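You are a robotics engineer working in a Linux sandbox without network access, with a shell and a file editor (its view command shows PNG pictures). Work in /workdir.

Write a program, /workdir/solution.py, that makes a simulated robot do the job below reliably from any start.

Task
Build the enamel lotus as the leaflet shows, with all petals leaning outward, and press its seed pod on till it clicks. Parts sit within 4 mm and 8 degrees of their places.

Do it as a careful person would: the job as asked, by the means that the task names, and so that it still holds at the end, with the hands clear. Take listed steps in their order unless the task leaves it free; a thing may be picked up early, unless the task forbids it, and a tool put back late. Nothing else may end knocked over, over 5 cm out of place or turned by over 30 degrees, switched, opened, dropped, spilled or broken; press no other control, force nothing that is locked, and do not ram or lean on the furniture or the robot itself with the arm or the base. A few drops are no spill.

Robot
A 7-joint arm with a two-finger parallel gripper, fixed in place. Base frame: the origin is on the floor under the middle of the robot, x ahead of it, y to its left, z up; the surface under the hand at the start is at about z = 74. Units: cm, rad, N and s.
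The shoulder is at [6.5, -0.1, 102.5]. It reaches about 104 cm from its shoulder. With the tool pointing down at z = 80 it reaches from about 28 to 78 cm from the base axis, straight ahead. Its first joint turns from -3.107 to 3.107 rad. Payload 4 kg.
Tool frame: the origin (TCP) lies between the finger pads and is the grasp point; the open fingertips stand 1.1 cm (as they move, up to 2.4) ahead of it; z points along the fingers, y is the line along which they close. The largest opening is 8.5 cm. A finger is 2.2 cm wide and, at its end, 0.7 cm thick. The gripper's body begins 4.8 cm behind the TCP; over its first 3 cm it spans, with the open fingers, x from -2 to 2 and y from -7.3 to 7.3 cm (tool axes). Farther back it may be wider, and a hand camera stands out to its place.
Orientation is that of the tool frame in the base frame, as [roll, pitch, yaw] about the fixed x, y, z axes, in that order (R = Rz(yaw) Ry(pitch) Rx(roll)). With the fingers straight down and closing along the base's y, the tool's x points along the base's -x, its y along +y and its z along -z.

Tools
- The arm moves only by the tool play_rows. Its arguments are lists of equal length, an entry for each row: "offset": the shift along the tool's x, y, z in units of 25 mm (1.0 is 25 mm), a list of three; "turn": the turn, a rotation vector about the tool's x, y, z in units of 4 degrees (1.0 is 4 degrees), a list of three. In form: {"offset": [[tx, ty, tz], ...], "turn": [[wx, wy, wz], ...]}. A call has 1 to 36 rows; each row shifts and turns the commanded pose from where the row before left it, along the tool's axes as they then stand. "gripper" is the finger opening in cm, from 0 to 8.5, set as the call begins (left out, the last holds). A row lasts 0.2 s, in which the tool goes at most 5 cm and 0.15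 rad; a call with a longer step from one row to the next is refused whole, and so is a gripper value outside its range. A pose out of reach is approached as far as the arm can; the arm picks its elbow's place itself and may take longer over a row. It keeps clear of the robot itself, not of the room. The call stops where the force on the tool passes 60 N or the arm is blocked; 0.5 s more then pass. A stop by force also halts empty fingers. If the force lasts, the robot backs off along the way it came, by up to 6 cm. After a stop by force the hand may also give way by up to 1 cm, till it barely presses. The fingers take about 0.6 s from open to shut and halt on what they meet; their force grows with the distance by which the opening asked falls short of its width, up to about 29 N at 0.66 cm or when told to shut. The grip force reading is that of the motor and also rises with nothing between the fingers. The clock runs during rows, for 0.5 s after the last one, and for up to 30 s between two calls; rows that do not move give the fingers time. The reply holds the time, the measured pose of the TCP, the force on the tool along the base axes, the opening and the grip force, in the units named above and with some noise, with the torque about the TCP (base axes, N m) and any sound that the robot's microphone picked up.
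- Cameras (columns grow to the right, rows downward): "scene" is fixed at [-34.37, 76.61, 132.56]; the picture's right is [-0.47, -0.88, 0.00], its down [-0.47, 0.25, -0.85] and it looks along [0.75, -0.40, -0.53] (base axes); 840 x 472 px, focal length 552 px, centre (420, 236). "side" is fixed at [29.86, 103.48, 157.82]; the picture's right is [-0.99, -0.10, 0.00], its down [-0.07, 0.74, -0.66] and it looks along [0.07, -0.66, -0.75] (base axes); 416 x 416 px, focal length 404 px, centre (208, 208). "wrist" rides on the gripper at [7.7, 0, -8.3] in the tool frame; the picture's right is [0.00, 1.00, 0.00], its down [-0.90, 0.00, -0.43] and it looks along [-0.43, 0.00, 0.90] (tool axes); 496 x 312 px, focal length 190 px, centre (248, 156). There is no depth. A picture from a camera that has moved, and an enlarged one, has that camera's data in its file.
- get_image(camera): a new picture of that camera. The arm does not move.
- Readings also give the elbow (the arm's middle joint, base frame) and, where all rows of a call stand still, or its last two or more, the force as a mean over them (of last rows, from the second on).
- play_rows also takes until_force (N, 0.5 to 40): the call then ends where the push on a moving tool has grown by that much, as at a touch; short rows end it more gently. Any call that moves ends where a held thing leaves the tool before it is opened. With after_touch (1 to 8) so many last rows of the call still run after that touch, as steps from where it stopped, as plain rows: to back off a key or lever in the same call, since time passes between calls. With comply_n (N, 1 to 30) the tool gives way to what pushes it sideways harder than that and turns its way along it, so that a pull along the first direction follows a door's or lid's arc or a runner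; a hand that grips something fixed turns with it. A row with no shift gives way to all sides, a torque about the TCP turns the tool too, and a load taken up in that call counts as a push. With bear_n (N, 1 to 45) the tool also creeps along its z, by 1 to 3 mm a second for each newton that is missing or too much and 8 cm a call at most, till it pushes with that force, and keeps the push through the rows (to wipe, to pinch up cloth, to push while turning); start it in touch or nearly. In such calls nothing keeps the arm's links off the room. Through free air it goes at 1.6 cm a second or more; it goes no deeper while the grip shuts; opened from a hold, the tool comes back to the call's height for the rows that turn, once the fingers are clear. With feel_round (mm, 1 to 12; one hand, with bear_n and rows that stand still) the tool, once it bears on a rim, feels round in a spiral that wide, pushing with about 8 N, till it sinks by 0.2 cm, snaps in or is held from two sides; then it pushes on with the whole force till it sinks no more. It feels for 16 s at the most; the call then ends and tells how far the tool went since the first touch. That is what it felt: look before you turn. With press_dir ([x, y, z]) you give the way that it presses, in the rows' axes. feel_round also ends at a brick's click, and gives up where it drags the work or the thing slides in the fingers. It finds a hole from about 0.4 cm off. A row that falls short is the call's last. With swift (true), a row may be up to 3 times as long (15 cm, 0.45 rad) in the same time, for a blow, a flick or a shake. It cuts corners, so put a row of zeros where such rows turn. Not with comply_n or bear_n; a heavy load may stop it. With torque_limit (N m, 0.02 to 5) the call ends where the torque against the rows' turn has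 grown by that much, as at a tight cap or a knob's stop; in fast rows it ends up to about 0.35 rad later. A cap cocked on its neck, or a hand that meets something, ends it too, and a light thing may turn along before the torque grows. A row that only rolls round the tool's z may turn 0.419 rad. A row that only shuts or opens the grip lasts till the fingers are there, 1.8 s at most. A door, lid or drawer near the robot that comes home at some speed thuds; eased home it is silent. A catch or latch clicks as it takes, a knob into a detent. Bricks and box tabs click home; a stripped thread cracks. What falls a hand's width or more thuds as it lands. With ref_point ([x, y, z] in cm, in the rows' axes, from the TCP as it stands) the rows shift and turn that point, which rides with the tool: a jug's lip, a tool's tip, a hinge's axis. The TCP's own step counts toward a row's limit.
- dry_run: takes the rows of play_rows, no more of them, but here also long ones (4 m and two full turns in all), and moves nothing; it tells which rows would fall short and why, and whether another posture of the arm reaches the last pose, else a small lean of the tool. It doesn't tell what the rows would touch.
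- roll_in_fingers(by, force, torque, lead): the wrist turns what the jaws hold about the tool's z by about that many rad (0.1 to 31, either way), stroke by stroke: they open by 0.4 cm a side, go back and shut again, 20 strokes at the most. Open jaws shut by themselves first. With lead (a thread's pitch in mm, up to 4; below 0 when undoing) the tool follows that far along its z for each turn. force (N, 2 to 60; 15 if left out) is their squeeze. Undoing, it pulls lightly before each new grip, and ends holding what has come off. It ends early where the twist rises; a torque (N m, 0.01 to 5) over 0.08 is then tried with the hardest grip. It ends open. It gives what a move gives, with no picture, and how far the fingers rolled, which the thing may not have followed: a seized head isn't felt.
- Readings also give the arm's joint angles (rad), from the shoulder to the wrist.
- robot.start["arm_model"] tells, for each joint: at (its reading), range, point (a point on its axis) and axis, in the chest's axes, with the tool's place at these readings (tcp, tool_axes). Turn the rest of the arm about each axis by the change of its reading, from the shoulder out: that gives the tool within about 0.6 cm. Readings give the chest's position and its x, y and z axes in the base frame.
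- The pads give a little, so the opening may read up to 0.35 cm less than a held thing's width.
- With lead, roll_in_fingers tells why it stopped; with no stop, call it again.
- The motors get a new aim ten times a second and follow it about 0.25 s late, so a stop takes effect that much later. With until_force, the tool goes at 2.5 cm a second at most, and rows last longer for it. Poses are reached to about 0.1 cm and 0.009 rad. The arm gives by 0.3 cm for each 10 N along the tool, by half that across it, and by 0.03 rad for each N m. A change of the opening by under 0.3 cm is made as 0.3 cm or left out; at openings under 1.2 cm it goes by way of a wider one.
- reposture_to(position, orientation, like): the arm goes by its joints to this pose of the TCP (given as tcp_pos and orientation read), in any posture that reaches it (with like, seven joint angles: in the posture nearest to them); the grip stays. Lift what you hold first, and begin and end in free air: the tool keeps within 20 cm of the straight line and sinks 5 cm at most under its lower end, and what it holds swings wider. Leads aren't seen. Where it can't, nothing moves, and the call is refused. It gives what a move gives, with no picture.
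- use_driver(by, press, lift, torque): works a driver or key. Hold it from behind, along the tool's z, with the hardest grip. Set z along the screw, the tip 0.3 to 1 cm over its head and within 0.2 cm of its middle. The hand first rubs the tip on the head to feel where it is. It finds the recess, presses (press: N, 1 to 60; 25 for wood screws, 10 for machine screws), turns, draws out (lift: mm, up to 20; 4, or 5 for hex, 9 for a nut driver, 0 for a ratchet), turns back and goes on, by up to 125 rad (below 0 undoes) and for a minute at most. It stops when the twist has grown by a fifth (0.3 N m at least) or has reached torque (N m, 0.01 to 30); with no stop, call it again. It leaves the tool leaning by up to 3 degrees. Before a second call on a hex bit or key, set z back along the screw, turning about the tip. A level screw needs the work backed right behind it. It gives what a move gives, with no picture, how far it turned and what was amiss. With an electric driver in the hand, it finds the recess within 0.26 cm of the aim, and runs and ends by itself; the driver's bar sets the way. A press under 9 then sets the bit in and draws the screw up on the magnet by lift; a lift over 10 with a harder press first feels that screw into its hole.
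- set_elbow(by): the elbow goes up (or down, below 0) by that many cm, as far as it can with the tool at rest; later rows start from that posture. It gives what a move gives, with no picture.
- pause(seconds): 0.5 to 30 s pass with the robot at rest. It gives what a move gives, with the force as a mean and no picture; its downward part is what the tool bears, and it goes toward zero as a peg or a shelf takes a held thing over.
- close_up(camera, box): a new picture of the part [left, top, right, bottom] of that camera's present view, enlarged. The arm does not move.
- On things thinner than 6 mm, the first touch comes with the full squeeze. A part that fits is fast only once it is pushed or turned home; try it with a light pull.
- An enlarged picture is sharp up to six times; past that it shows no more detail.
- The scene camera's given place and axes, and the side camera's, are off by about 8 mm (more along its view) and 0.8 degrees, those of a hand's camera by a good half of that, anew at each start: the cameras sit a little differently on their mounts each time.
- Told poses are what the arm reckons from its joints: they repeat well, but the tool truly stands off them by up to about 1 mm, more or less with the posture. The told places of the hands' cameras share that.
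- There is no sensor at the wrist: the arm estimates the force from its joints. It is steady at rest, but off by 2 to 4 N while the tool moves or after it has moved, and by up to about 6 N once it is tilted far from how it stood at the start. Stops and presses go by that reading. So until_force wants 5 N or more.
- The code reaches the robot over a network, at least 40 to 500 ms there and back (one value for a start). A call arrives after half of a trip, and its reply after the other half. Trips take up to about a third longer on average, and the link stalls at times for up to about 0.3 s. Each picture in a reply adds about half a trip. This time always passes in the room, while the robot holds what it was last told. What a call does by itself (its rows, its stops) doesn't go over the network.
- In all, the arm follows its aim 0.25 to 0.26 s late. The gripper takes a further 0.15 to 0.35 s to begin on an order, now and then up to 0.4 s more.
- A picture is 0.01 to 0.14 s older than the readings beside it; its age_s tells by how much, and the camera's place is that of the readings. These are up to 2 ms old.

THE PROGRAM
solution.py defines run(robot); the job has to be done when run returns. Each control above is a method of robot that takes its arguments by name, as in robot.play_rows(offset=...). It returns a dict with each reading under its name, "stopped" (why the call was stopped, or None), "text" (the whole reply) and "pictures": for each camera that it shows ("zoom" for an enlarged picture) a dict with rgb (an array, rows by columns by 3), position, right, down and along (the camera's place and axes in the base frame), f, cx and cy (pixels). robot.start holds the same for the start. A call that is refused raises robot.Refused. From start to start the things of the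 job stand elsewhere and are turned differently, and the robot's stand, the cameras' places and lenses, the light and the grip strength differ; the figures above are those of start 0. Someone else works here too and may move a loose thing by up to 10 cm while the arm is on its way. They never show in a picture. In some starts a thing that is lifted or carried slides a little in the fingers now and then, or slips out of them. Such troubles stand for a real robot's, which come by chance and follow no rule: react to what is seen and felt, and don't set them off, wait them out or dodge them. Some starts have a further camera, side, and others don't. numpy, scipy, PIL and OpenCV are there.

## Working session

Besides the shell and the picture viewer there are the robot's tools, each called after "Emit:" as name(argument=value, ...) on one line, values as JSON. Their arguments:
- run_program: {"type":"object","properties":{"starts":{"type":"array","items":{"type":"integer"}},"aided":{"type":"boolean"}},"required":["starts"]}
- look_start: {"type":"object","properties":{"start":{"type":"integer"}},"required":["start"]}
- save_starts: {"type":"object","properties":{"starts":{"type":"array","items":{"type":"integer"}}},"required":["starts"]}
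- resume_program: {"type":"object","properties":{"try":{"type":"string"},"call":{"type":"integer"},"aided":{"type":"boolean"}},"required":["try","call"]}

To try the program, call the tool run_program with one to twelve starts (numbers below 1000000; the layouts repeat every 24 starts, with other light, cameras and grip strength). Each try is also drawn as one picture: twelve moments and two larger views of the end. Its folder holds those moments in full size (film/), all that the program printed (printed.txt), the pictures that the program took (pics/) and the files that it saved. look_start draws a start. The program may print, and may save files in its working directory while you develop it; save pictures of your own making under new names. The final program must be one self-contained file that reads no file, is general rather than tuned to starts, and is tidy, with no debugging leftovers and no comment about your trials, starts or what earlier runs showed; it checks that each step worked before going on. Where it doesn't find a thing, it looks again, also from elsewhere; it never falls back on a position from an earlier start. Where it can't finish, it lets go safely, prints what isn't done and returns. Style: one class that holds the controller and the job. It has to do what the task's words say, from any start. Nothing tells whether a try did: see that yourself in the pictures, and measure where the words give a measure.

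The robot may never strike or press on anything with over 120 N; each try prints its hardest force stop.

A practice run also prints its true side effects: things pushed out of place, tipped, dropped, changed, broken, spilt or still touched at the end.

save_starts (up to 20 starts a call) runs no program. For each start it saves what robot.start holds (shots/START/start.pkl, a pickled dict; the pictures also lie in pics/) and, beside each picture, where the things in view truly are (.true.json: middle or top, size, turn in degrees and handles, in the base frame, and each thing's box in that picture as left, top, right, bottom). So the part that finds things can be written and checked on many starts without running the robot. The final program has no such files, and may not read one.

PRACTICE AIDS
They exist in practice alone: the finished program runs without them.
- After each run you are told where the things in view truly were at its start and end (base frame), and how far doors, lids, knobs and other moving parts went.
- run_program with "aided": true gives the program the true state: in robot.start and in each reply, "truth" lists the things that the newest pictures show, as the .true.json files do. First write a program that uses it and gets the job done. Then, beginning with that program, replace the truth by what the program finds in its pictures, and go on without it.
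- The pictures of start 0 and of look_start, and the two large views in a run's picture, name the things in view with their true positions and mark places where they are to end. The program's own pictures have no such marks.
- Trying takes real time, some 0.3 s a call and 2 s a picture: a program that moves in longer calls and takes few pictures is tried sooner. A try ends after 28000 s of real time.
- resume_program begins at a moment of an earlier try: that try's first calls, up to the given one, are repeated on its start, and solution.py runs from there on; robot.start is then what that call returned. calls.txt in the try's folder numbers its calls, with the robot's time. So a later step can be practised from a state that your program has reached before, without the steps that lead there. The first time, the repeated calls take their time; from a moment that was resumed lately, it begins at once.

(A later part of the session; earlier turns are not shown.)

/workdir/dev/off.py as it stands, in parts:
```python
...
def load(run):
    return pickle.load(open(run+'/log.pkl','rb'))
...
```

```bash
cd /workdir && for s in 93 99; do echo == $s; cat runs/031_start$s/printed.txt; done; cat dev/dbg.py; cat dev/ed.py; ls dev
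```

```text
== 93
Setback: the held thing left the tool.
Setback: the part in the fingers can't be made out.
Setback: the part in the fingers can't be made out.
Setback: the part in the fingers can't be made out.
Setback: the part in the fingers can't be made out.
Setback: the held thing left the tool.
The lotus is built and its pod has clicked.
== 99
Setback: the part in the fingers can't be made out.
Setback: the part in the fingers can't be made out.
Setback: the part in the fingers can't be made out.
Setback: the part in the fingers can't be made out.
The lotus is built and its pod has clicked.


import pickle, time, traceback, warnings
warnings.filterwarnings("ignore", "Gimbal")
np.set_printoptions(precision=2, suppress=True, linewidth=200)
def ds(T): return f"{T[:3,3]} {Rotation.from_matrix(T[:3,:3]).as_euler('xyz',degrees=True).round(1)}"
class Stop(Exception): pass
class Dbg(LotusBuilder):
    tag = ''; limit = 9999; maxset = 14
    def __init__(self, robot):
        self.log = []; self.lines = []; self.short = []; self.states = []; self.t0 = time.time(); self.nset = 0
        super().__init__(robot)
    def note(self, *a): self.lines.append(f"{self.reading['time_s']:.0f} v{len(self.log)-1} " + ' '.join(str(x) for x in a))
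    def look(self, point=None, half=None):
        v = super().look(point, half)
        self.log.append(dict(tag=self.tag, rgb=(v.rgb/self.gains).round().clip(0,255).astype('u1'), f=v.f, centre=v.centre, told=v.told, tool=v.tool, mount=self.mount, gain=self.gains, grip=self.reading['grip_width'], t=self.reading['time_s'], truth=self.reading.get('truth'), fits=[]))
        return v
    def play(self, offsets, turns, **o):
        super().play(offsets, turns, **o); r = self.reading
        snd = [l for l in r['text'].split('\n') if any(w in l.lower() for w in ('sound', 'click', 'thud', 'heard', 'since'))]
        if r['stopped'] or snd or 'bear_n' in o or o.get('gripper') == 0 or o.get('until_force', 99) < 10:
            self.note('  play', {k: v for k, v in o.items() if k != 'press_dir'}, 'stop:', str(r['stopped'])[:75], 'F', r['contact_force'], 'w', r['grip_width'], 'z', r['tcp_pos'][2], *snd)
    def move(self, target, step=3.0, **o):
        ok = super().move(target, step, **o); d = self.tool[:3, 3] - target[:3, 3]
        if not self.reading['stopped'] and (np.linalg.norm(d) > .2 or not ok): self.note('  OFF', ok, d, '%.3f' % turn_between(self.tool, target), np.array(self.reading['joint angles']), [l for l in self.reading['text'].split('\n') if 'short' in l])
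        return ok
    def route(self, here, there):
        r = super().route(here, there)
        if self.held:
            S = [forward(self.chain, q)[0] for a, b in zip([here] + r, r) for q in np.linspace(a, b, 12)]; P = np.array(S)[:, :3, 3]
            self.note('  route', len(r), 'edge %.0f' % self.from_edge(P).min(), 'top %.0f' % P[:, 2].max(), 'clear %.1f' % min(map(self.clearance, S)))
        return r
    def reposture(self, *a, **k):
        try: super().reposture(*a, **k)
        except RuntimeError: self.note('  reposture', self.reading['stopped'], self.reading['tcp_pos']); raise
    def tagged(name):
        def f(self, *a, **k):
            old, self.tag = self.tag, name
            if name in ('fetch', 'deliver', 'inspect_flower'):
                self.states.append(dict(v=len(self.log), name=name, held=self.held and Record(**{**vars(self.held), 'sightings': []}), **{k: pickle.loads(pickle.dumps(getattr(self, k))) for k in ('parts', 'flower', 'plate', 'boards', 'failed_grasps', 'drags')}))
                if len(self.states) > self.limit or self.nset > self.maxset: raise Stop()
            if name in ('insert', 'set_down', 'press_on'): self.short.append(self.held.kind[0] + a[0].on[0].upper() + 'c' * int(self.held.shut < 2)); self.note(name, self.held.kind, a[0].on, a[0].key, ds(a[0].pose), 'tilt %d' % np.degrees(angle_between(self.tool[:3, 2], -UP)))
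            if name in ('drag', 'put_away', 'follow_stand'): self.nset += .5; self.short.append(name.upper()); self.note(name, *([a[0].spot, a[0].way, '%.0f' % np.degrees(heading(a[0].motion[:, 0])), 'tilt %d' % np.degrees(angle_between(a[0].tool[:3, 2], -UP)), ds(a[0].part.pose)] if a else []))
            try:
                r = getattr(LotusBuilder, name)(self, *a, **k)
                if name in ('examine', 'inspect_flower'): self.note(name, *a, ' '.join('%s%.2f' % (p.kind[0], getattr(p, 'share', 0)) for p in self.parts), 'flower', len(self.flower)); self.short.append(name[0])
                return r
            except RuntimeError as e:
                if name in ('fetch', 'deliver', 'recover', 'inspect_flower'): self.note('SETBACK', e); self.short.append('!'); self.nset += 1
                raise
            finally: self.tag = old
        return f
    for _n in ('calibrate', 'survey_room', 'examine', 'fetch', 'deliver', 'insert', 'set_down', 'press_on', 'inspect_flower', 'drag', 'put_away', 'follow_stand', 'recover'):
        locals()[_n] = tagged(_n)
    def plan(self, parts, near=None):
        p = super().plan(parts, near)
        if p:
            g = p.grasp; m = MODELS[g.part.kind]
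            self.note('plan' if near is None else ' replan', g.part.kind, middle(g.part), '->', p.goal.on, 'shut', g.shut, 'worth %.2f %.2f' % (g.worth, p.worth), 'tilt %d' % np.degrees(angle_between(g.tool[:3, 2], -UP)), 'grip', ds(g.grip))
        else: self.note('plan NONE'); self.short.append('0')
        return p
    def renew(self, view, part):
        old = part.pose; ok = super().renew(view, part); self.log[-1]['fits'].append((part.kind, part.pose))
        self.note(' renew', ok, middle(part) - apply(old, MODELS[part.kind].middle), '%.1f' % np.degrees(turn_between(old, part.pose)))
        if not ok: self.short.append('?')
        return ok
    def sight_held(self, view):
        old = self.held.grip; super().sight_held(view); h = self.held; T = view.tool @ h.grip; self.log[-1]['fits'].append((h.kind, T))
        self.note('  held n%d %.2f' % (len(h.sightings), fit_part([view], h.kind, view.tool @ h.rough, (), FINE[-1:]).share), 'tab moved', apply(h.grip, TAB_END) - apply(old, TAB_END), 'turn', np.degrees(rot_vector(h.grip[:3, :3] @ old[:3, :3].T)).round(1), 'vs rough', apply(h.grip, TAB_END) - apply(h.rough, TAB_END))
    def sight_goal(self, goal):
        old = goal.pose; super().sight_goal(goal); self.note('  goal', (inverse(old) @ goal.pose)[:2, 3], '%.1f' % np.degrees(turn_between(old, goal.pose)))
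    def line_up(self, goal, h):
        old = goal.pose; super().line_up(goal, h); self.log[-1]['goal'] = goal.pose; self.note('  slot', (inverse(old) @ goal.pose)[:2, 3])
    def push_tab(self, goal, depth, aside, force):
        r = (self.tool @ self.held.grip) if depth < 1 else None
        if depth < 1: self.rest(); r = (apply(inverse(goal.pose) @ self.tool @ self.held.grip, TAB_END) - aside @ goal.pose[:3, :3])[:2]
        d = super().push_tab(goal, depth, aside, force); self.note('  push', round(depth, 2), 'res', r, 'reached %.2f' % d); self.log[-1]['goal'] = goal.pose; self.log[-1]['fits'].append((self.held.kind, self.tool @ self.held.grip))
        if d < depth - .33: self.short[-1] += 'x'
        return d
    def find_seated(self, views, key, play=0.35):
        ok = super().find_seated(views, key, play)
        if key in self.flower or ok:
            seat = self.plate @ SEATS[key]; fit = ok or fit_part(views, key[0], seat, body_points(self.parts + self.seated_parts(but=key)), COARSE[2:] + FINE[2:])
            l = f"{key} {bool(ok)} {fit.share:.2f} {ds(inverse(seat) @ fit.pose)}"
            if not any(l in x for x in self.lines[-12:]): self.note('  seated', l)
        return ok
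    def dump(self, **more):
        open('notes.txt', 'w').write('\n'.join(self.lines) + '\n')
        pickle.dump(dict(views=self.log, states=self.states, mount=self.mount, plate=self.plate, boards=self.boards, top=self.top, leaflet=self.leaflet,
                         start={k: v for k, v in self.robot.start.items() if k != 'pictures'}, **more), open('log.pkl', 'wb'))
def run(robot):
    b = Dbg(robot)
    try: b.build()
    except Stop: print('STOP')
    except Exception: print(traceback.format_exc()[-500:])
    else: b.finish()
    print(' '.join(b.short), 'flower', len(b.flower), 'real', round(time.time() - b.t0)); b.dump()
def sub(f,a,b,n=1):
    f='/workdir/dev/'+f+'.py'; s=open(f).read(); assert s.count(a)>=1,(f,a); assert n is None or s.count(a)==n,(f,a,s.count(a)); open(f,'w').write(s.replace(a,b))
def between(f,a,z,b):
    """replace from the start of a up to (not including) z"""
    f='/workdir/dev/'+f+'.py'; s=open(f).read(); i=s.index(a); j=s.index(z,i+1); open(f,'w').write(s[:i]+b+s[j:])
D0.npy
base.py
c1.py
c2.py
c2_old.txt
c3.py
c3_022.txt
c3_old.txt
cal.py
dbg.py
e1.py
e2.py
e3.py
e4.py
e5.py
e6.py
e7.py
e8.py
e9.py
ed.py
f1.py
first.pkl
fitmodel.py
fitpod.py
fv.py
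held27.pkl
ins.py
ins_022.pkl
ins_fits.pkl
mk.sh
mkins.py
model_L.pkl
model_S.pkl
moved.py
off.py
ov.py
ov2.py
p1.py
p2.py
p3.py
p3_old.py
p4.py
p5.py
p6.py
parts.pkl
podfirst.py
podviews.pkl
sh.py
shapes.txt
show.py
slips.py
solution_022.txt
t1.py
t10.py
t11.py
t12.py
t13.py
t14.py
t15.py
t16.py
t17.py
t18.py
t19.py
t2.py
t20.py
t21.py
t22.pkl
t22.py
t23.py
t24.py
t25.py
t26.py
t27.py
t28.py
t29.py
t3.py
t30.py
t31.py
t32.py
t33.py
t34.py
t35.py
t36.py
t37.py
t38.py
t39.py
t4.py
t40.py
t41.py
t42.py
t43.py
t44.py
t45.py
t46.py
t47.py
t48.py
t49.py
t5.py
t50.py
t51.py
t6.py
t7.py
t8.py
t9.py
tl.py
```

```bash
cd /workdir && ls runs/031_start96/pics | grep png | sort -n | awk -F_ '$1>1020 && $1<1110' | tr '\n' ' '; sed -n 1045,1090p runs/031_start96/calls.txt | cut -c1-140; cat dev/sh.py | head -30
```

```text
1021_zoom.png 1024_zoom.png 1029_zoom.png 1036_zoom.png 1044_zoom.png 1045_zoom.png 1049_zoom.png 1052_zoom.png 1056_zoom.png 1059_zoom.png 1070_zoom.png 1077_zoom.png 1082_zoom.png 1083_zoom.png 1087_zoom.png 1090_zoom.png 1094_zoom.png 1097_zoom.png 1102_zoom.png 1105_zoom.png 1108_zoom.png 1045 2050.3 s close_up
1046 2059.2 s play_rows
1047 2070.9 s reposture_to
1048 2073.3 s play_rows
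1049 2074.5 s pause
1050 2074.6 s close_up
1051 2076.5 s play_rows
1052 2078.5 s play_rows
1053 2080.5 s play_rows
1054 2082.3 s play_rows
1055 2083.3 s play_rows
1056 2084.4 s pause
1057 2084.5 s close_up
1058 2087.0 s reposture_to
1059 2089.0 s reposture_to
1060 2092.8 s reposture_to
1061 2093.9 s pause
1062 2094.0 s close_up
1063 2099.7 s play_rows
1064 2100.9 s pause
1065 2101.0 s close_up
1066 2103.9 s play_rows
1067 2105.7 s play_rows
1068 2107.3 s play_rows
1069 2108.5 s pause
1070 2108.6 s close_up
1071 2114.5 s reposture_to
1072 2116.5 s reposture_to
1073 2118.9 s reposture_to
1074 2120.1 s pause
1075 2120.2 s close_up
1076 2125.3 s play_rows
1077 2126.5 s pause
1078 2126.6 s close_up
1079 2127.8 s play_rows
1080 2129.4 s play_rows
1081 2131.4 s play_rows
1082 2133.0 s play_rows
1083 2134.2 s play_rows
1084 2135.4 s play_rows
1085 2139.4 s reposture_to
1086 2143.3 s reposture_to
1087 2144.5 s pause
1088 2144.6 s close_up
1089 2145.5 s play_rows
1090 2149.0 s reposture_to
import sys,pickle,cv2,numpy as np
# sh.py cols tags(,) logs...
cols=int(sys.argv[1]); tags=sys.argv[2].split(','); ims=[]
for f in sys.argv[3:]:
    for i,v in enumerate(pickle.load(open(f if f.endswith('pkl') else f+'/log.pkl','rb'))['views']):
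        if 'all' in tags or v['tag'] in tags or str(i) in tags or any('-' in t and int(t.split('-')[0])<=i<=int(t.split('-')[1]) for t in tags):
            im=cv2.resize(v['rgb'][...,::-1].copy(),(496,312)); cv2.putText(im,f"{f.split('/')[1]} {i} {v['tag']}",(4,14),0,.5,(0,255,255)); ims.append(im)
while len(ims)%cols: ims.append(ims[0]*0)
cv2.imwrite('v/a.png',np.vstack([np.hstack(ims[k:k+cols]) for k in range(0,len(ims),cols)]))
```

```bash
cd /workdir && python3 - <<'E'
import glob,json,numpy as np,cv2
run='runs/031_start96'
C=[l.split() for l in open(run+'/calls.txt')]
pc=[c for c in C if c[3] in('close_up','get_image')]
P=sorted(glob.glob(run+'/pics/*.json'),key=lambda p:int(p.split('/')[-1].split('_')[0]))[3:]
print(len(pc),len(P),len(C),C[-1])
for c,p in list(zip(pc,P))[-30:]:
    j=json.load(open(p)); print(c[:2],p.split('/')[-1],np.round(j['position'],1),np.round(j['along'],2),round(j['f']))
print(open(P[-1]).read()[:600])
print([ (c) for c in C if len(c)>4][:20])
E
```

```text
240 240 1168 ['1168', '2322.4', 's', 'play_rows']
['1028', '2013.5'] 1094_zoom.json [36.4 33.8 95.5] [ 0.37 -0.19 -0.91] 356
['1031', '2017.0'] 1097_zoom.json [36.4 33.8 94.9] [ 0.37 -0.19 -0.91] 353
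['1036', '2023.0'] 1102_zoom.json [ 36.5  33.8 100.7] [ 0.37 -0.19 -0.91] 405
['1039', '2036.0'] 1105_zoom.json [ 34.   42.7 110.5] [-0.09 -0.25 -0.96] 428
['1042', '2043.1'] 1108_zoom.json [ 33.8  27.4 111.9] [-0.02 -0.02 -1.  ] 428
['1045', '2050.3'] 1111_zoom.json [ 49.   27.5 110.5] [-0.25 -0.08 -0.97] 428
['1050', '2074.6'] 1116_zoom.json [70.1 21.5 94. ] [ 0.17  0.05 -0.98] 386
['1057', '2084.5'] 1123_zoom.json [71.6 19.2 94.6] [ 0.17  0.04 -0.98] 343
['1062', '2094.0'] 1129_zoom.json [51.6 12.2 88.7] [ 0.32  0.91 -0.25] 348
['1065', '2101.0'] 1132_zoom.json [51.7 12.5 80.2] [ 0.32  0.91 -0.25] 341
['1070', '2108.6'] 1137_zoom.json [51.5 11.8 83.6] [0.34 0.92 0.19] 382
['1075', '2120.2'] 1142_zoom.json [54.4 33.6 96.8] [ 0.12 -0.6  -0.79] 376
['1078', '2126.6'] 1145_zoom.json [54.5 33.6 88. ] [ 0.12 -0.6  -0.79] 377
['1088', '2144.6'] 1155_zoom.json [ 58.1  27.4 100.7] [-0.28  0.06 -0.96] 500
['1093', '2153.7'] 1160_zoom.json [ 55.2  19.2 100.6] [-0.23  0.05 -0.97] 500
['1097', '2160.4'] 1164_zoom.json [63.3 16.6 99. ] [-0.27 -0.   -0.96] 500
['1102', '2176.5'] 1169_zoom.json [56.5 22.  93. ] [-0.03  0.04 -1.  ] 384
['1109', '2187.0'] 1176_zoom.json [56.7 24.9 98.4] [-0.03  0.04 -1.  ] 338
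['1114', '2195.2'] 1181_zoom.json [54.8 36.3 91. ] [ 0.08 -0.96 -0.26] 344
['1117', '2201.6'] 1185_zoom.json [54.8 36.2 80.2] [ 0.08 -0.96 -0.25] 342
['1129', '2250.5'] 1197_zoom.json [63.2 26.  93.7] [-0.41 -0.12 -0.9 ] 412
['1136', '2265.0'] 1204_zoom.json [63.3 25.9 98.1] [-0.41 -0.12 -0.9 ] 384
['1141', '2271.0'] 1209_zoom.json [ 46.5  33.9 104. ] [-0.42 -0.08 -0.9 ] 379
['1142', '2271.8'] 1210_zoom.json [ 46.5  33.9 104. ] [-0.42 -0.08 -0.9 ] 328
['1146', '2276.6'] 1214_zoom.json [46.3 33.9 98.8] [-0.42 -0.08 -0.9 ] 410
['1149', '2279.1'] 1217_zoom.json [46.4 33.9 97.6] [-0.42 -0.08 -0.9 ] 405
['1157', '2292.3'] 1225_zoom.json [ 46.5  33.9 100.1] [-0.43 -0.09 -0.9 ] 414
['1161', '2298.8'] 1229_zoom.json [ 34.1  42.6 110.6] [-0.09 -0.25 -0.96] 428
['1164', '2305.9'] 1232_zoom.json [ 33.9  27.5 112. ] [-0.02 -0.02 -1.  ] 431
['1167', '2313.0'] 1235_zoom.json [ 49.1  27.4 110.6] [-0.25 -0.08 -0.97] 432
{"position": [49.07, 27.43, 110.56], "right": [0.8861, 0.3832, -0.261], "down": [0.3916, -0.9199, -0.0213], "along": [-0.2483, -0.0833, -0.9651], "f": 431.6, "cx": 251.4, "cy": 289.2, "age_s": 0.024}
[]
```

```bash
cd /workdir && cat > dev/mon.py <<'E'
# mon.py run cols picnums...
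import sys,glob,cv2,numpy as np
run='runs/'+sys.argv[1]; cols=int(sys.argv[2]); ims=[]
for n in sys.argv[3:]:
    f=glob.glob(f'{run}/pics/{int(n):03d}_*.png')[0]
    im=cv2.resize(cv2.imread(f),(496,312)); cv2.putText(im,n,(4,14),0,.5,(0,255,255)); ims.append(im)
while len(ims)%cols: ims.append(ims[0]*0)
cv2.imwrite('v/a.png',np.vstack([np.hstack(ims[k:k+cols]) for k in range(0,len(ims),cols)]))
E
python3 dev/mon.py 031_start96 3 1116 1123 1129 1132 1137 1142 1145 1155 1169
```

```text
(no output)
```

View /workdir/v/a.png

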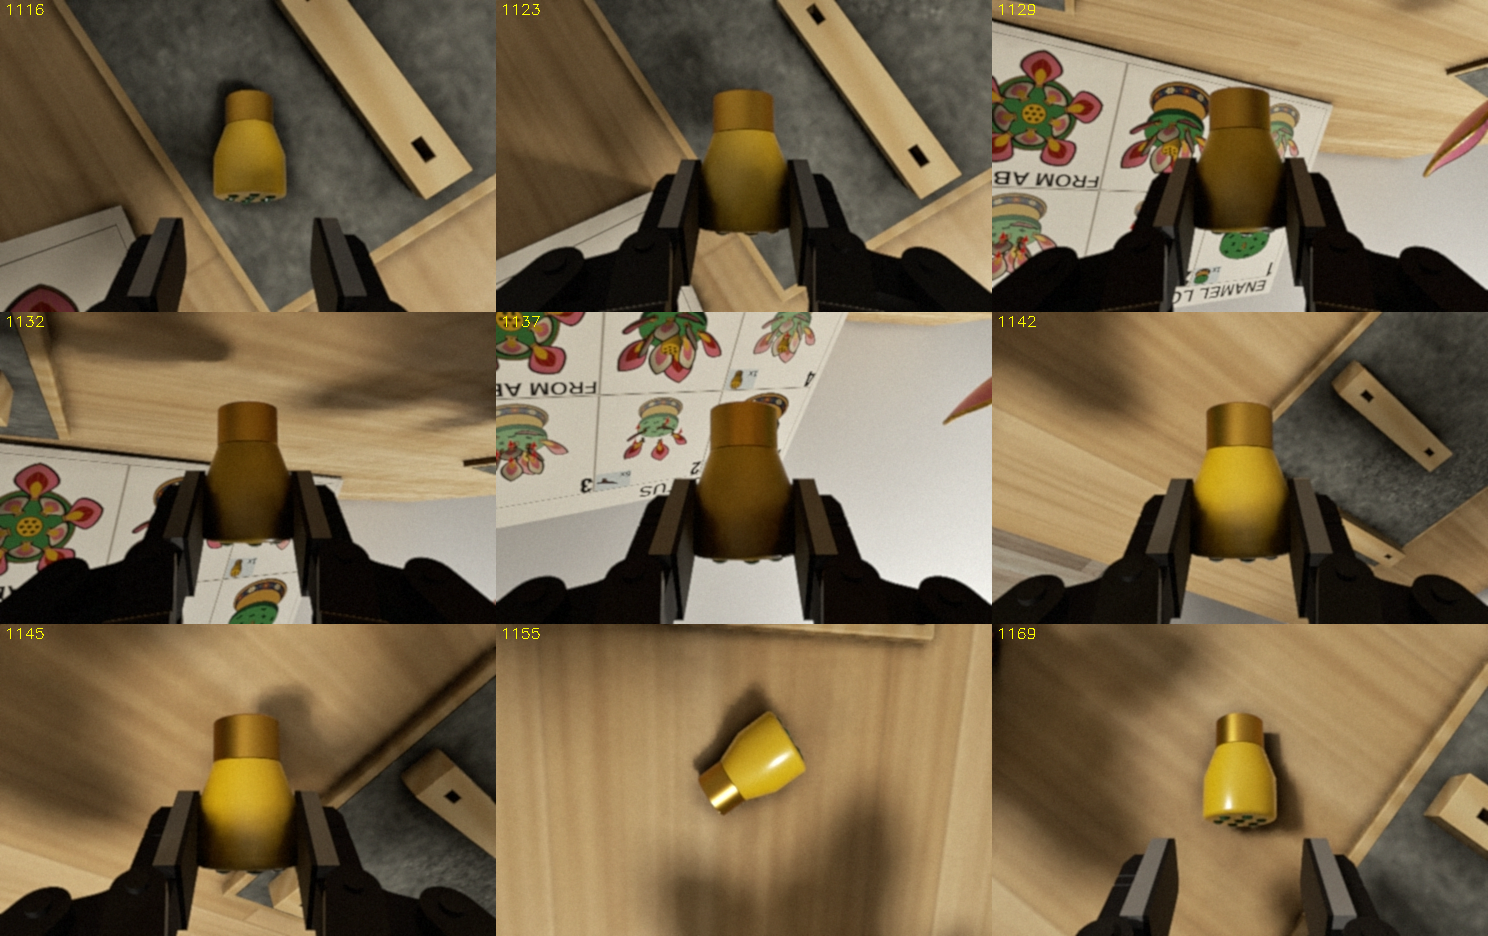

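```bash
cd /workdir && cat > dev/tl.py <<'E'
# timeline of a final-build run: tl.py run from to
import sys,json,glob,numpy as np
run='runs/'+sys.argv[1]; a,b=int(sys.argv[2]),int(sys.argv[3])
C=[l.split() for l in open(run+'/calls.txt')]
P=sorted(glob.glob(run+'/pics/*.json'),key=lambda p:int(p.split('/')[-1].split('_')[0]))
P=[p for p in P if not p.split('/')[-1].startswith('000')]
o=''; last=None
for c in C:
    n=int(c[0]); name=c[3]
    o+={'play_rows':'m','pause':'.','reposture_to':'R'}.get(name,'')
    if name in('close_up','get_image'):
        f=P.pop(0); j=json.load(open(f)); p=np.array(j['position'])
        if a<=float(c[1])<=b or (a<0 and o=='mm.' and last is not None):
            print(n,c[1],o,f.split('/')[-1][:-5],np.round(p,0),np.round(j['along'],1),round(j['f']))
        o=''; last=p
E
for s in 93 99; do echo == $s; python3 dev/tl.py 031_start$s -1 -1 | awk '{print $1,$2,$3,$4}' | tr '\n' ';'; done
```

```text
== 93
88 211.0 mm. 112_zoom;128 277.0 mm. 157_zoom;167 341.6 mm. 200_zoom;206 407.8 mm. 242_zoom;245 477.3 mm. 283_zoom;316 661.5 mm. 360_zoom;320 666.6 mm. 364_zoom;324 671.7 mm. 369_zoom;375 766.1 mm. 422_zoom;477 966.4 mm. 528_zoom;514 1033.1 mm. 567_zoom;588 1172.1 mm. 643_zoom;625 1244.1 mm. 681_zoom;700 1392.5 mm. 758_zoom;737 1455.0 mm. 796_zoom;809 1589.3 mm. 870_zoom;846 1648.1 mm. 908_zoom;== 99
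87 203.3 mm. 110_zoom;125 264.4 mm. 152_zoom;163 336.1 mm. 194_zoom;200 393.1 mm. 234_zoom;235 455.5 mm. 272_zoom;309 598.3 mm. 351_zoom;346 654.2 mm. 390_zoom;394 772.2 mm. 441_zoom;508 1010.2 mm. 560_zoom;550 1094.2 mm. 603_zoom;554 1098.8 mm. 607_zoom;558 1103.4 mm. 611_zoom;605 1190.7 mm. 660_zoom;642 1256.9 mm. 698_zoom;711 1376.3 mm. 768_zoom;748 1436.6 mm. 806_zoom;840 1611.7 mm. 900_zoom;877 1668.7 mm. 938_zoom;
```

```bash
cd /workdir && cat dev/p4.py && sed -n 1,60p dev/p1.py
```

```text
# ---------------------------------------------------------------- finding the table and what stands on it

LEAFLET_HALF, LEAFLET_HEIGHT, LEAFLET_LEAN = 21.0, 26.5, rad(28)
FELT_BORDER = 0.6


def ramp(x, low, high):
    return np.clip((x - low) / (high - low), 0, 1)


def warmth(view):
    smooth = cv2.GaussianBlur(view.rgb, (0, 0), 0.8)
    return smooth[..., 0] - smooth[..., 2]


def clear_of_hand(view):
    clear = np.ones(view.rgb.shape[:2], np.float32)
    for corners in view.hand.corners.reshape(-1, 8, 3)[:11]:
        cv2.fillConvexPoly(clear, cv2.convexHull(project(view, apply(view.tool, corners)).astype(np.int32)), 0)
    return clear


def wood_evidence(views):
    """For each view a picture that is 1 on wood, -1 on felt, paper and walls, and 0 on the hand."""
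    warm = [warmth(view) for view in views]
    usual = np.percentile(np.concatenate([image.ravel() for image in warm]), 85)
    return [(2 * ramp(image / usual, 0.35, 0.62) - 1) * clear_of_hand(view) for view, image in zip(views, warm)]


def find_table(views, inside):
    """The table top's frame (origin on its near edge, y inward) and its two ends along x."""
    cells = level_cells(inside, 100, 1.0)
    seen = sum(sample(view, clear_of_hand(view), cells) for view in views)
    warm = sum(sample(view, warmth(view).clip(0, 85) * clear_of_hand(view), cells) for view in views)
    offsets, warm = cells[seen > 0.9] - inside, warm[seen > 0.9] / seen[seen > 0.9]

    def sharpest_rise(way, chosen, first, last):
        steps = np.round(offsets[chosen] @ way).astype(int) + 150
        count = np.bincount(steps, None, 301)
        mean = np.bincount(steps, warm[chosen], 301) / np.maximum(count, 1)
        rise = np.convolve(mean, [1, 1, 1, 2, 0, -2, -1, -1, -1], "same")
        rise = (rise * (np.convolve(count < 6, np.ones(9), "same") == 0))[150 + first:150 + last]
        return rise.max(), float(rise.argmax() + first)

    near = np.linalg.norm(offsets, axis=1) < 55
    angles = heading(inside) + rad(np.arange(-60, 60.1, 1))
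    way = level(max(angles, key=lambda a: sharpest_rise(level(a), near, -35, -5)[0]))
    edge = sharpest_rise(way, near, -35, -5)[1]
    frame = flat_pose(inside + edge * way, heading(way) - np.pi / 2)
    band = np.abs(offsets @ way - edge - 16) < 15
    ends = [s * sharpest_rise(s * frame[:3, 0], band, -90, -38)[1] for s in (1, -1)]
    return Record(frame=frame, ends=ends)


def place_template(views, points, signs, places, yaws):
    """The level pose at which points marked 1 show wood and those marked -1 don't, and how well (to 1)."""
    evidence = wood_evidence(views)
    for step, turn in ((1.0, 0.04), (0.6, 0.025), (0.3, 0.012), (0.15, 0.006), (0.15, 0.006)):
        scores = []
        for yaw in yaws:
            spots = places[:, None] + points @ rot([0, 0, yaw]).T
            seen = sum(sample(view, image, spots) for view, image in zip(views, evidence))
            scores.append(np.tanh(seen * 0.7) @ signs / np.abs(signs).sum())
        k, n = np.unravel_index(np.argmax(scores), np.shape(scores))
        best, score = flat_pose(places[n], yaws[k]), float(scores[k][n])
        places, yaws = level_cells(places[n], 3 * step, step).reshape(-1, 3), yaws[k] + turn * np.arange(-3, 4)
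    return best, score


def in_rack(points, margin=0.0):
    return np.any([((points[:, :2] > np.subtract(low, margin)) & (points[:, :2] < np.add(high, margin))).all(1)
                   for low, high in RACKS], axis=0)


def find_board(views, near, half, yaw):
    """A board's pose (on the table, under its middle) within `half` cm of a place, and its score."""
    felt = box_points((-10.6, -10.8, FELT_HEIGHT), (10.6, 10.8, FELT_HEIGHT), 2.7)
    felt = felt[~in_rack(felt, 1.2)]
    racks = np.vstack([box_points((a + 0.8, b + 0.6, RACK_HEIGHT), (c - 0.8, d - 0.6, RACK_HEIGHT), 1.5)
                       for (a, b), (c, d) in RACKS])
    ring = box_points((-13, -13, 0), (13, 13, 0), 2.6)
    ring = ring[np.abs(ring[:, :2]).max(1) > 12]
    signs = np.r_[-np.ones(len(felt)), np.ones(len(racks) + len(ring))]
    places = level_cells(near, half, 2.0).reshape(-1, 3)
    return place_template(views, np.vstack([felt, racks, ring]), signs, places, yaw + rad(np.arange(-40, 41, 8)))


def find_leaflet(views, near, yaw):
    """The leaflet's pose (under the middle of its lower edge, y backward), and its score."""
    lean = rot([-LEAFLET_LEAN, 0, 0])
    face = box_points((-19.5, 0, 1.5), (19.5, 0, 20), 4.5) @ lean.T
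    beside = grid([-22.5, 22.5], [0], np.arange(1, 14, 1.5)) @ lean.T
    before = grid(np.arange(-20, 21, 2), [-1.5], [0])
    signs = np.r_[-0.6 * np.ones(len(face)), np.ones(len(beside) + len(before))]
    places = level_cells(near, 36, 3.0).reshape(-1, 3)
    return place_template(views, np.vstack([face, beside, before]), signs, places, yaw + rad(np.arange(-42, 43, 6)))


def leaflet_distance(leaflet, points):
    """How far points are, at least, from the leaflet and the foot behind it."""
    x, y, z = apply(inverse(leaflet), points).T
    before = z * np.sin(LEAFLET_LEAN) - y * np.cos(LEAFLET_LEAN)
    return np.max([np.abs(x) - LEAFLET_HALF, z - LEAFLET_HEIGHT, before, -y, y - 25], axis=0)


RACK_SLOT_EDGES = slot_edges([flat_pose((x, y, RACK_HEIGHT), np.pi / 2) for x, y in RACK_SLOTS])


def board_outline():
    """The edges of a board's felt, and of its racks' tops and slots."""
    rows = list(RACK_SLOT_EDGES)
    edge = BOARD_HALF - FELT_BORDER
    shapes = [((-edge, -edge), (edge, edge), FELT_HEIGHT, 1)] + [(*rack, RACK_HEIGHT, -1) for rack in RACKS]
    for low, high, z, sign in shapes:
        corners = np.array([(low[0], low[1], z), (high[0], low[1], z), (high[0], high[1], z), (low[0], high[1], z)])
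        for a, b in zip(corners, np.roll(corners, -1, axis=0)):
            along, count = unit(b - a), int(np.linalg.norm(b - a) / 0.7)
            rows += [(a + t * (b - a), along, np.cross(along, UP), sign * np.array([1.0, 0.3, -0.5]))
                     for t in (np.arange(count) + 0.5) / count]
    return fixed_outline(rows)


BOARD_OUTLINE = board_outline()
"""Builds the enamel lotus: five large petals, five small petals, then the seed pod.

All lengths are in cm. Poses are 4 x 4 matrices in the base frame unless said otherwise.
"""
from functools import lru_cache
from itertools import product
from types import SimpleNamespace as Record

import cv2
import numpy as np
from scipy.interpolate import CubicSpline
from scipy.ndimage import gaussian_filter1d
from scipy.optimize import least_squares
from scipy.spatial import cKDTree
from scipy.spatial.transform import Rotation

rad = np.radians
UP = np.array([0.0, 0.0, 1.0])


# ---------------------------------------------------------------- geometry

def unit(v):
    v = np.asarray(v, float)
    return v / np.maximum(np.linalg.norm(v, axis=-1, keepdims=True), 1e-12)


def rot(vector):
    return cv2.Rodrigues(np.asarray(vector, float))[0]


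def rot_vector(R):
    return Rotation.from_matrix(R).as_rotvec()


def pose(R=np.eye(3), p=(0, 0, 0)):
    T = np.eye(4)
    T[:3, :3], T[:3, 3] = R, p
    return T


def flat_pose(p, yaw):
    return pose(rot([0, 0, yaw]), p)


def inverse(T):
    return pose(T[:3, :3].T, -T[:3, :3].T @ T[:3, 3])


def apply(T, points):
    return np.asarray(points) @ T[:3, :3].T + T[:3, 3]


def shifted(T, by):
    return pose(T[:3, :3], T[:3, 3] + by)


def angle_between(a, b):
    return float(np.arccos(np.clip(unit(a) @ unit(b), -1, 1)))
```

```bash
cd /workdir && python3 dev/tl.py 031_start93 620 720; python3 dev/tl.py 031_start99 1050 1140; python3 - <<'E'
import sys,glob,cv2,numpy as np
ims=[]
import os
for run,lo,hi in (('031_start93',340,370),('031_start99',585,612)):
    fs=sorted([f for f in glob.glob(f'runs/{run}/pics/*.png') if lo<=int(os.path.basename(f).split('_')[0])<=hi],key=lambda f:int(os.path.basename(f).split('_')[0]))[-6:]
    for f in fs:
        im=cv2.resize(cv2.imread(f),(496,312)); cv2.putText(im,run[-2:]+' '+os.path.basename(f),(4,14),0,.5,(0,255,255)); ims.append(im)
while len(ims)%3: ims.append(ims[0]*0)
cv2.imwrite('v/a.png',np.vstack([np.hstack(ims[k:k+3]) for k in range(0,len(ims),3)]))
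E
```

```text
301 638.8 mRm. 345_zoom [64. 23. 87.] [-0.7  0.3 -0.7] 414
308 649.8 mmmmm. 352_zoom [62. 24. 98.] [-0.7  0.3 -0.7] 386
312 656.4 mR. 356_zoom [ 46.  37. 103.] [-0.1 -0.6 -0.8] 360
316 661.5 mm. 360_zoom [ 46.  37. 103.] [-0.1 -0.6 -0.8] 360
320 666.6 mm. 364_zoom [ 46.  37. 103.] [-0.1 -0.6 -0.8] 360
324 671.7 mm. 369_zoom [ 46.  37. 103.] [-0.1 -0.6 -0.8] 360
336 694.9 mmRmmmmmmR. 381_zoom [ 33.  53. 101.] [-0.1 -0.3 -1. ] 439
340 704.3 RR. 385_zoom [ 35.  38. 102.] [-0. -0. -1.] 438
344 712.0 mR. 390_zoom [ 52.  44. 100.] [-0.3 -0.2 -0.9] 441
531 1050.0 R. 583_zoom [ 46.   8. 107.] [-0.2 -0.  -1. ] 358
534 1057.5 R. 586_zoom [ 56.  -2. 104.] [-0.3  0.1 -1. ] 358
539 1078.9 mRm. 592_zoom [47.  2. 87.] [-0.3  0.7 -0.7] 414
546 1089.4 mmmmm. 599_zoom [46.  4. 98.] [-0.3  0.7 -0.7] 390
550 1094.2 mm. 603_zoom [46.  4. 98.] [-0.3  0.7 -0.7] 390
554 1098.8 mm. 607_zoom [46.  4. 98.] [-0.3  0.7 -0.7] 390
558 1103.4 mm. 611_zoom [46.  4. 98.] [-0.3  0.7 -0.7] 390
569 1127.5 mmRmmmmmR. 623_zoom [ 20.  58. 101.] [ 0.  -0.3 -1. ] 439
572 1134.7 R. 626_zoom [ 25.  44. 102.] [-0. -0. -1.] 441
```

View /workdir/v/a.png

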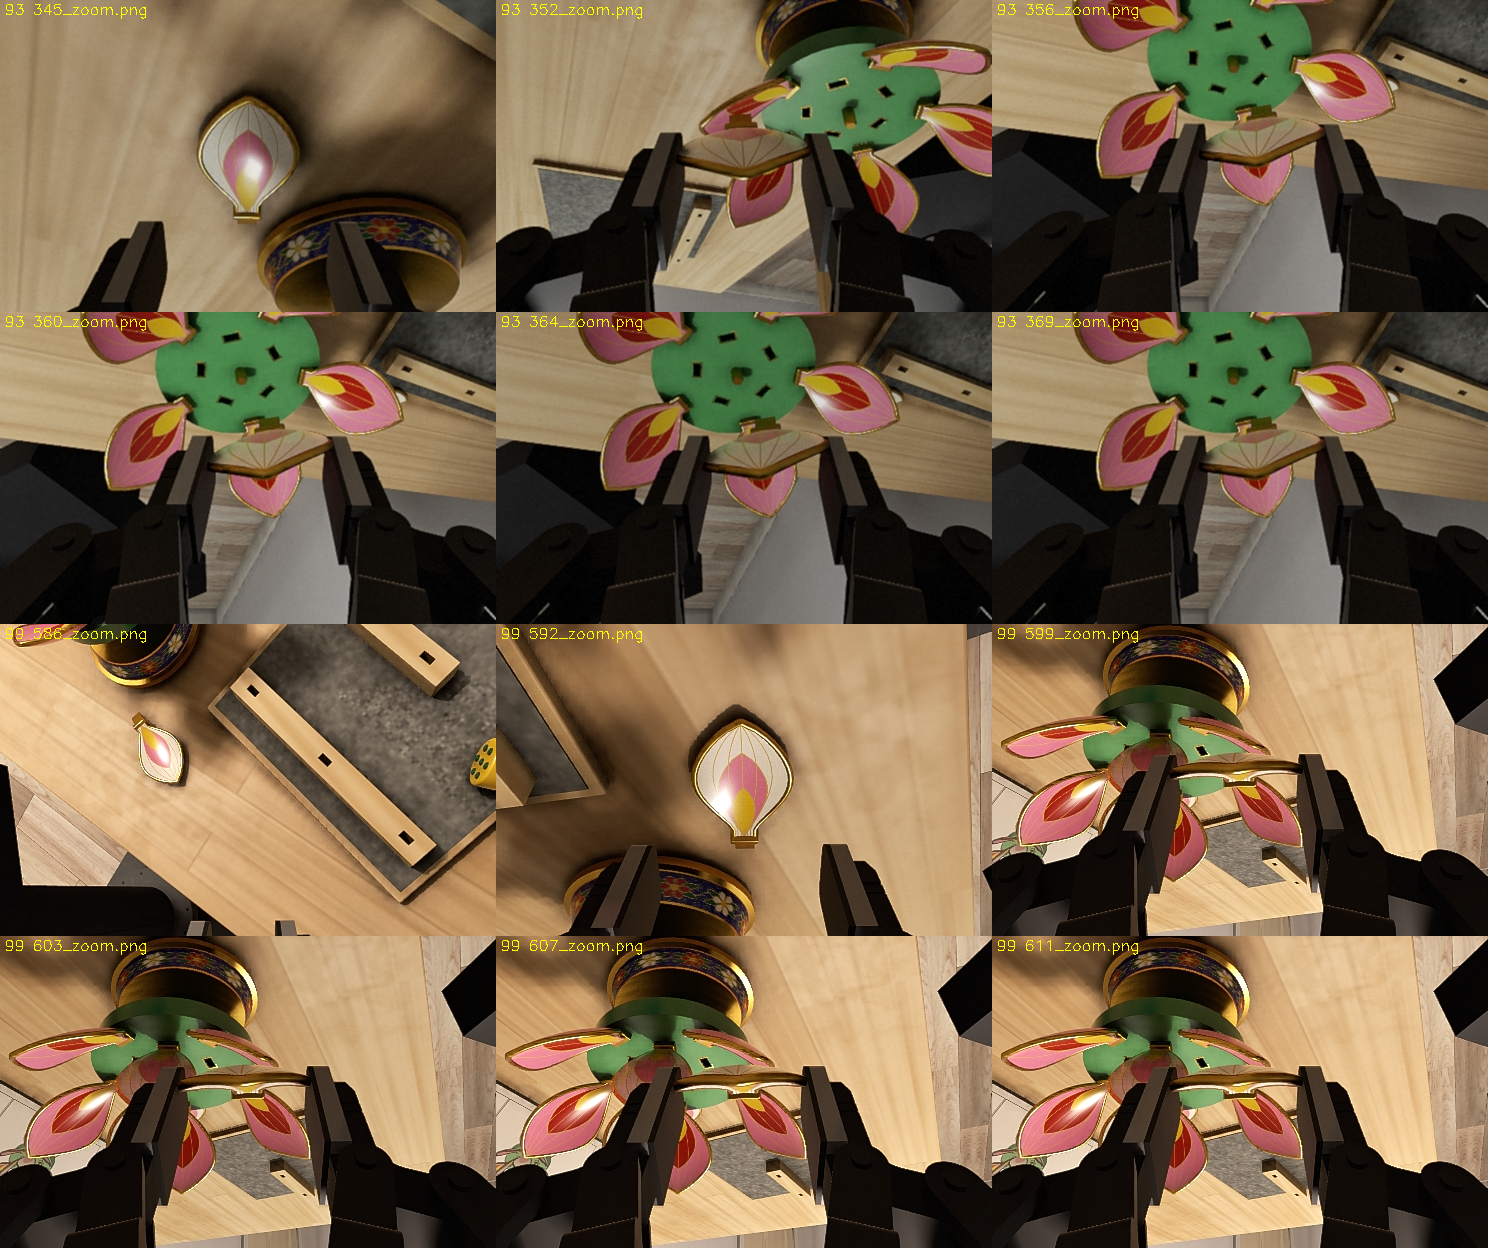

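```bash
cd /workdir && sed -n 280,304p dev/c1.py; sed -n 1,30p dev/c2.py; grep -n "^[A-Z_, ]* = " dev/p*.py | cut -c1-170 | head -70
```

```text
    def survey_room(self):
        """Finds the table's edges, the leaflet and the two boards. Gives the views that it took."""
        foot = np.r_[self.chain.shoulder[:2], self.table]
        stand = self.plate[:3, 3] - PLATE_HEIGHT * UP
        views = []
        for spread in (0.55, 0.9, 0.3):
            for bearing, reach, distance, slant, above in ((spread, 68, 54, 0.22, 0.2), (0, 68, 54, 0.22, 0.2),
                                                           (0, 85, 60, 0.6, 0.1), (-spread, 68, 54, 0.22, 0.2)):
                if self.stand_off(foot + reach * level(heading(stand - foot) + bearing), distance, 0, slant, 0, above):
                    views.append(self.look())
            top = find_table(views, stand)
            along, inward, yaw = top.frame[:3, 0], top.frame[:3, 1], heading(top.frame[:, 0])
            leaflet, likeness = find_leaflet(views, stand + 35 * inward, yaw)
            boards = [fit_outline(views, find_board(views, stand + side * 30 * along + 5 * inward, 22, yaw)[0],
                                  BOARD_OUTLINE, (1.2, 1.0) + COARSE[:5], ON_TABLE) for side in (-1, 1)]
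            if likeness > 0.5 and min(share for _, share in boards) > 0.5:
                self.top, self.leaflet, self.boards = top, leaflet, [T for T, _ in boards]
                return views
        raise RuntimeError("the boards and the leaflet were not all found")

    def views_round(self, centre, half):
        """Views of a place from three sides, enlarged to `half` cm round it."""
        return [self.look(centre, half) for side, spin in ((-1.9, -1.2), (0, 0), (1.9, 1.2))
                if self.stand_off(centre, 19 + half, side, 0.4, spin)]

    # ------------------------------------------------------------ planning

    def floor(self, points, margin=0.0):
        """The height of the table, board, rack or plate under each point; `margin` widens the last three."""
        heights = np.full(len(points), self.table)
        for board in self.boards:
            local = apply(inverse(board), points)
            on_felt = np.abs(local[:, :2]).max(1) < BOARD_HALF + margin
            heights += np.where(in_rack(local, margin), RACK_HEIGHT, FELT_HEIGHT * on_felt)
        return heights + PLATE_HEIGHT * (self.from_stand(points) < PLATE_RADIUS + margin)

    def from_stand(self, points):
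        return np.linalg.norm(points[..., :2] - self.plate[:2, 3], axis=-1)

    def rack_slots(self, board):
        return [board @ flat_pose((x, y, RACK_HEIGHT), side * np.pi / 2) for x, y in RACK_SLOTS for side in (1, -1)]

    def settle(self, part, way=UP, most=0.55):
        """Shifts a part's measured pose along `way` till it rests on what is under it, if that is near enough."""
        body, origin = body_points([part]), part.pose[:3, 3]
        slots = [T[:3, 3] for board in self.boards for T in self.rack_slots(board)]
        slot = min(slots, key=lambda p: np.linalg.norm(p - origin))
        if np.linalg.norm(slot - origin) < 0.8 and part.pose[2, 2] > 0.95:
            rise = slot[2] - origin[2]
        else:
            skin = BODY_RADIUS * (part.kind != "pod")
            rise = np.clip(0, *((self.floor(body, margin) - body[:, 2]).max() + skin for margin in (-0.4, 0.2)))
        if abs(rise) < most:
            part.pose = shifted(part.pose, rise * way / max(way[2], 0.5))
dev/p1.py:18:UP = np.array([0.0, 0.0, 1.0])
dev/p1.py:37:    T = np.eye(4)
dev/p1.py:86:PETAL_SHAPES = {
dev/p1.py:111:POD_PROFILE = np.array([(0, 0), (0, 1.1), (1.28, 1.08), (2.65, 1.585), (4.26, 1.585), (4.42, 1.53),
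dev/p1.py:113:SEEDS = 4.54 * UP + np.array([0 * UP] + [0.945 * level(a) for a in rad(np.arange(0, 360, 60))])
dev/p1.py:114:SEED_RADIUS = 0.245
dev/p1.py:116:TAB_RINGS = ((0.13, 0.38, -1.42), (0.25, 0.5, -1.19), (0.25, 0.5, 0.0))
dev/p1.py:117:COLLAR_RINGS = ((0.39, 0.67, 0.02), (0.39, 0.67, 0.39))
dev/p1.py:118:RIM_RADIUS, RIM_FOOT, BLADE_THICKNESS = 0.132, 0.88, 0.2
dev/p1.py:119:TAB_LENGTH = 1.4
dev/p1.py:120:TAB_END = -TAB_LENGTH * UP
dev/p1.py:121:TABLE_HEIGHT = 74.0
dev/p1.py:122:NAMES = {"large": "large petal", "small": "small petal", "pod": "seed pod"}
dev/p1.py:123:WANTED = {"large": 5, "small": 5, "pod": 1}
dev/p1.py:124:PLATE_HEIGHT, PLATE_RADIUS, PEG_HEIGHT = 7.8, 5.71, 1.3
dev/p1.py:125:PLATE_COLOUR = np.array([82.0, 145.0, 86.0])
dev/p1.py:126:SLOT_RING = {"large": (4.6, 0.0), "small": (2.7, rad(36))}
dev/p1.py:127:FELT_HEIGHT, RACK_HEIGHT, BOARD_HALF = 0.9, 2.5, 12.0
dev/p1.py:128:RACKS = [((-10.5, -9.65), (10.5, -7.35)), ((-10.5, 0.35), (2.0, 2.65))]
dev/p1.py:129:RACK_SLOTS = [(-8.6, -8.5), (0.0, -8.5), (8.6, -8.5), (-8.6, 1.5), (0.0, 1.5)]
dev/p1.py:164:    R = blade[:3, :3]
dev/p1.py:178:PETALS = {kind: petal_model(**shape) for kind, shape in PETAL_SHAPES.items()}
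dev/p1.py:179:MODELS = {**PETALS, "pod": pod_model()}
dev/p1.py:189:SAG = pose(rot([0, 0.055, 0]), [0.06, 0, 0.02])
dev/p1.py:191:SEATS = {(kind, k): slot @ SAG for kind in PETALS for k, slot in enumerate(slot_poses(kind))}
dev/p2.py:5:WRIST_BACK, UPPER_ARM, FOREARM = 30.95, 42.08, 31.43
dev/p2.py:6:WIDE_OPEN, BACK_OFF, WALL_MARGIN = 8.5, 6.0, 2.0
dev/p2.py:7:SHOULDER_TURN = 2.0  # Farther round, the upper arm comes to the robot's own mast.
dev/p2.py:10:WRIST_CAMERA = pose(rot([0, -0.4444, 0]) @ rot([0, 0, np.pi / 2]), [7.668, 0, -8.29])
dev/p2.py:101:        R = R @ rot(axis * angle)
dev/p2.py:115:        J = np.vstack([np.cross(axes, reached[:3, 3] - points).T, 30 * axes.T])
dev/p2.py:131:    R = (rot([0, 0, heading(wrist)]) @ rot([0, lean + elbow, 0])).T @ T[:3, :3]
dev/p2.py:137:    R = (rot([0, 0, -twist]) @ rot([0, side * bend, 0])).T @ R
dev/p3.py:117:ZONE_COLOURS = {"large": np.array([[0, 1, -1], [-0.7, 1, 0], [0.5, -1, 0.5]]),
dev/p3.py:119:POD_COLOURS = np.array([-0.5, -0.3, 1.0])
dev/p3.py:120:FERRULE_COLOURS = np.array([0, 1.0, -1.0])
dev/p3.py:121:SEED_COLOURS = np.array([1.0, 0.3, -0.5])
dev/p3.py:122:BRIGHTER = np.full(3, 0.5)
dev/p3.py:123:COARSE = (0.8, 0.6, 0.5, 0.4, 0.3, 0.2, 0.15)
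dev/p3.py:124:FINE = (0.3, 0.2, 0.15, 0.1, 0.08, 0.08)
dev/p3.py:125:CLOSE = (0.35, 0.3, 0.25, 0.2, 0.15, 0.12, 0.1, 0.1, 0.08, 0.08)
dev/p3.py:126:ANYHOW = (1, 1, 1, 1, 1, 1)
dev/p3.py:127:UPRIGHT = (0, 0, 1, 1, 1, 1)
dev/p3.py:128:ON_TABLE = (0, 0, 1, 1, 1, 0)
dev/p3.py:129:SHIFTING = (0, 0, 0, 1, 1, 0)
dev/p3.py:130:SLIDING = (0, 0, 0, 1, 1, 1)
dev/p3.py:131:PIVOTING = (0, 1, 0, 1, 1, 1)
dev/p3.py:231:OUTLINES = {"large": petal_outline("large"), "small": petal_outline("small"), "pod": pod_outline}
dev/p3.py:232:STEM_OUTLINES = {kind: stem_outline(kind) for kind in PETALS}
dev/p3.py:233:SLOT_OUTLINE = fixed_outline(slot_edges([np.eye(4)]))
dev/p3.py:234:STAND_OUTLINE = fixed_outline(slot_edges(slot_poses("large") + slot_poses("small")))
dev/p3.py:319:        R = rot(twist[:3])
dev/p3.py:320:        T = pose(R, pivot + twist[3:] - R @ pivot) @ T
dev/p3.py:326:    X, Y, Z = np.eye(3)
dev/p3_old.py:8:ZONE_COLOURS = np.array([[0, 1, -1], [-1, 1, 0], [0.5, -1, 0.5]])
dev/p3_old.py:38:STAND_OUTLINE = slots_outline(slot_poses("large") + slot_poses("small"))
dev/p3_old.py:106:        R = rot(twist[:3])
dev/p3_old.py:107:        T = pose(R, pivot + twist[3:] - R @ pivot) @ T
dev/p3_old.py:111:COARSE = (0.8, 0.6, 0.5, 0.4, 0.3, 0.2, 0.15)
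dev/p3_old.py:112:FINE = (0.3, 0.2, 0.15, 0.1, 0.08, 0.08)
dev/p3_old.py:113:UPRIGHT = (0, 0, 1, 1, 1, 1)
dev/p3_old.py:116:WRIST_CAMERA = pose(rot([0, -0.4444, 0]) @ rot([0, 0, np.pi / 2]), [7.668, 0, -8.29])
dev/p3_old.py:132:POD_PROFILE = np.array([(0, 0), (0, 1.09), (1.26, 1.06), (2.65, 1.57), (4.26, 1.57), (4.42, 1.52), (4.56, 1.2), (4.56, 0)])
dev/p3_old.py:133:POD_EDGE = np.array([-0.5, -0.3, 1.0])
dev/p4.py:5:LEAFLET_HALF, LEAFLET_HEIGHT, LEAFLET_LEAN = 21.0, 26.5, rad(28)
dev/p4.py:6:FELT_BORDER = 0.6
dev/p4.py:108:RACK_SLOT_EDGES = slot_edges([flat_pose((x, y, RACK_HEIGHT), np.pi / 2) for x, y in RACK_SLOTS])
dev/p4.py:125:BOARD_OUTLINE = board_outline()
dev/p5.py:5:YELLOW, RED, PINK, WHITE, GOLDEN = np.eye(5)
dev/p5.py:7:LEAST_SHARE = {"large": 0.5, "small": 0.5, "pod": 0.35}
```

Emit:
save_starts(starts=[93,99])

```text
shots/93: start.pkl, pics/000_scene.true.json, pics/000_wrist.true.json, pics/000_side.true.json
shots/99: start.pkl, pics/000_scene.true.json, pics/000_wrist.true.json, pics/000_side.true.json
```

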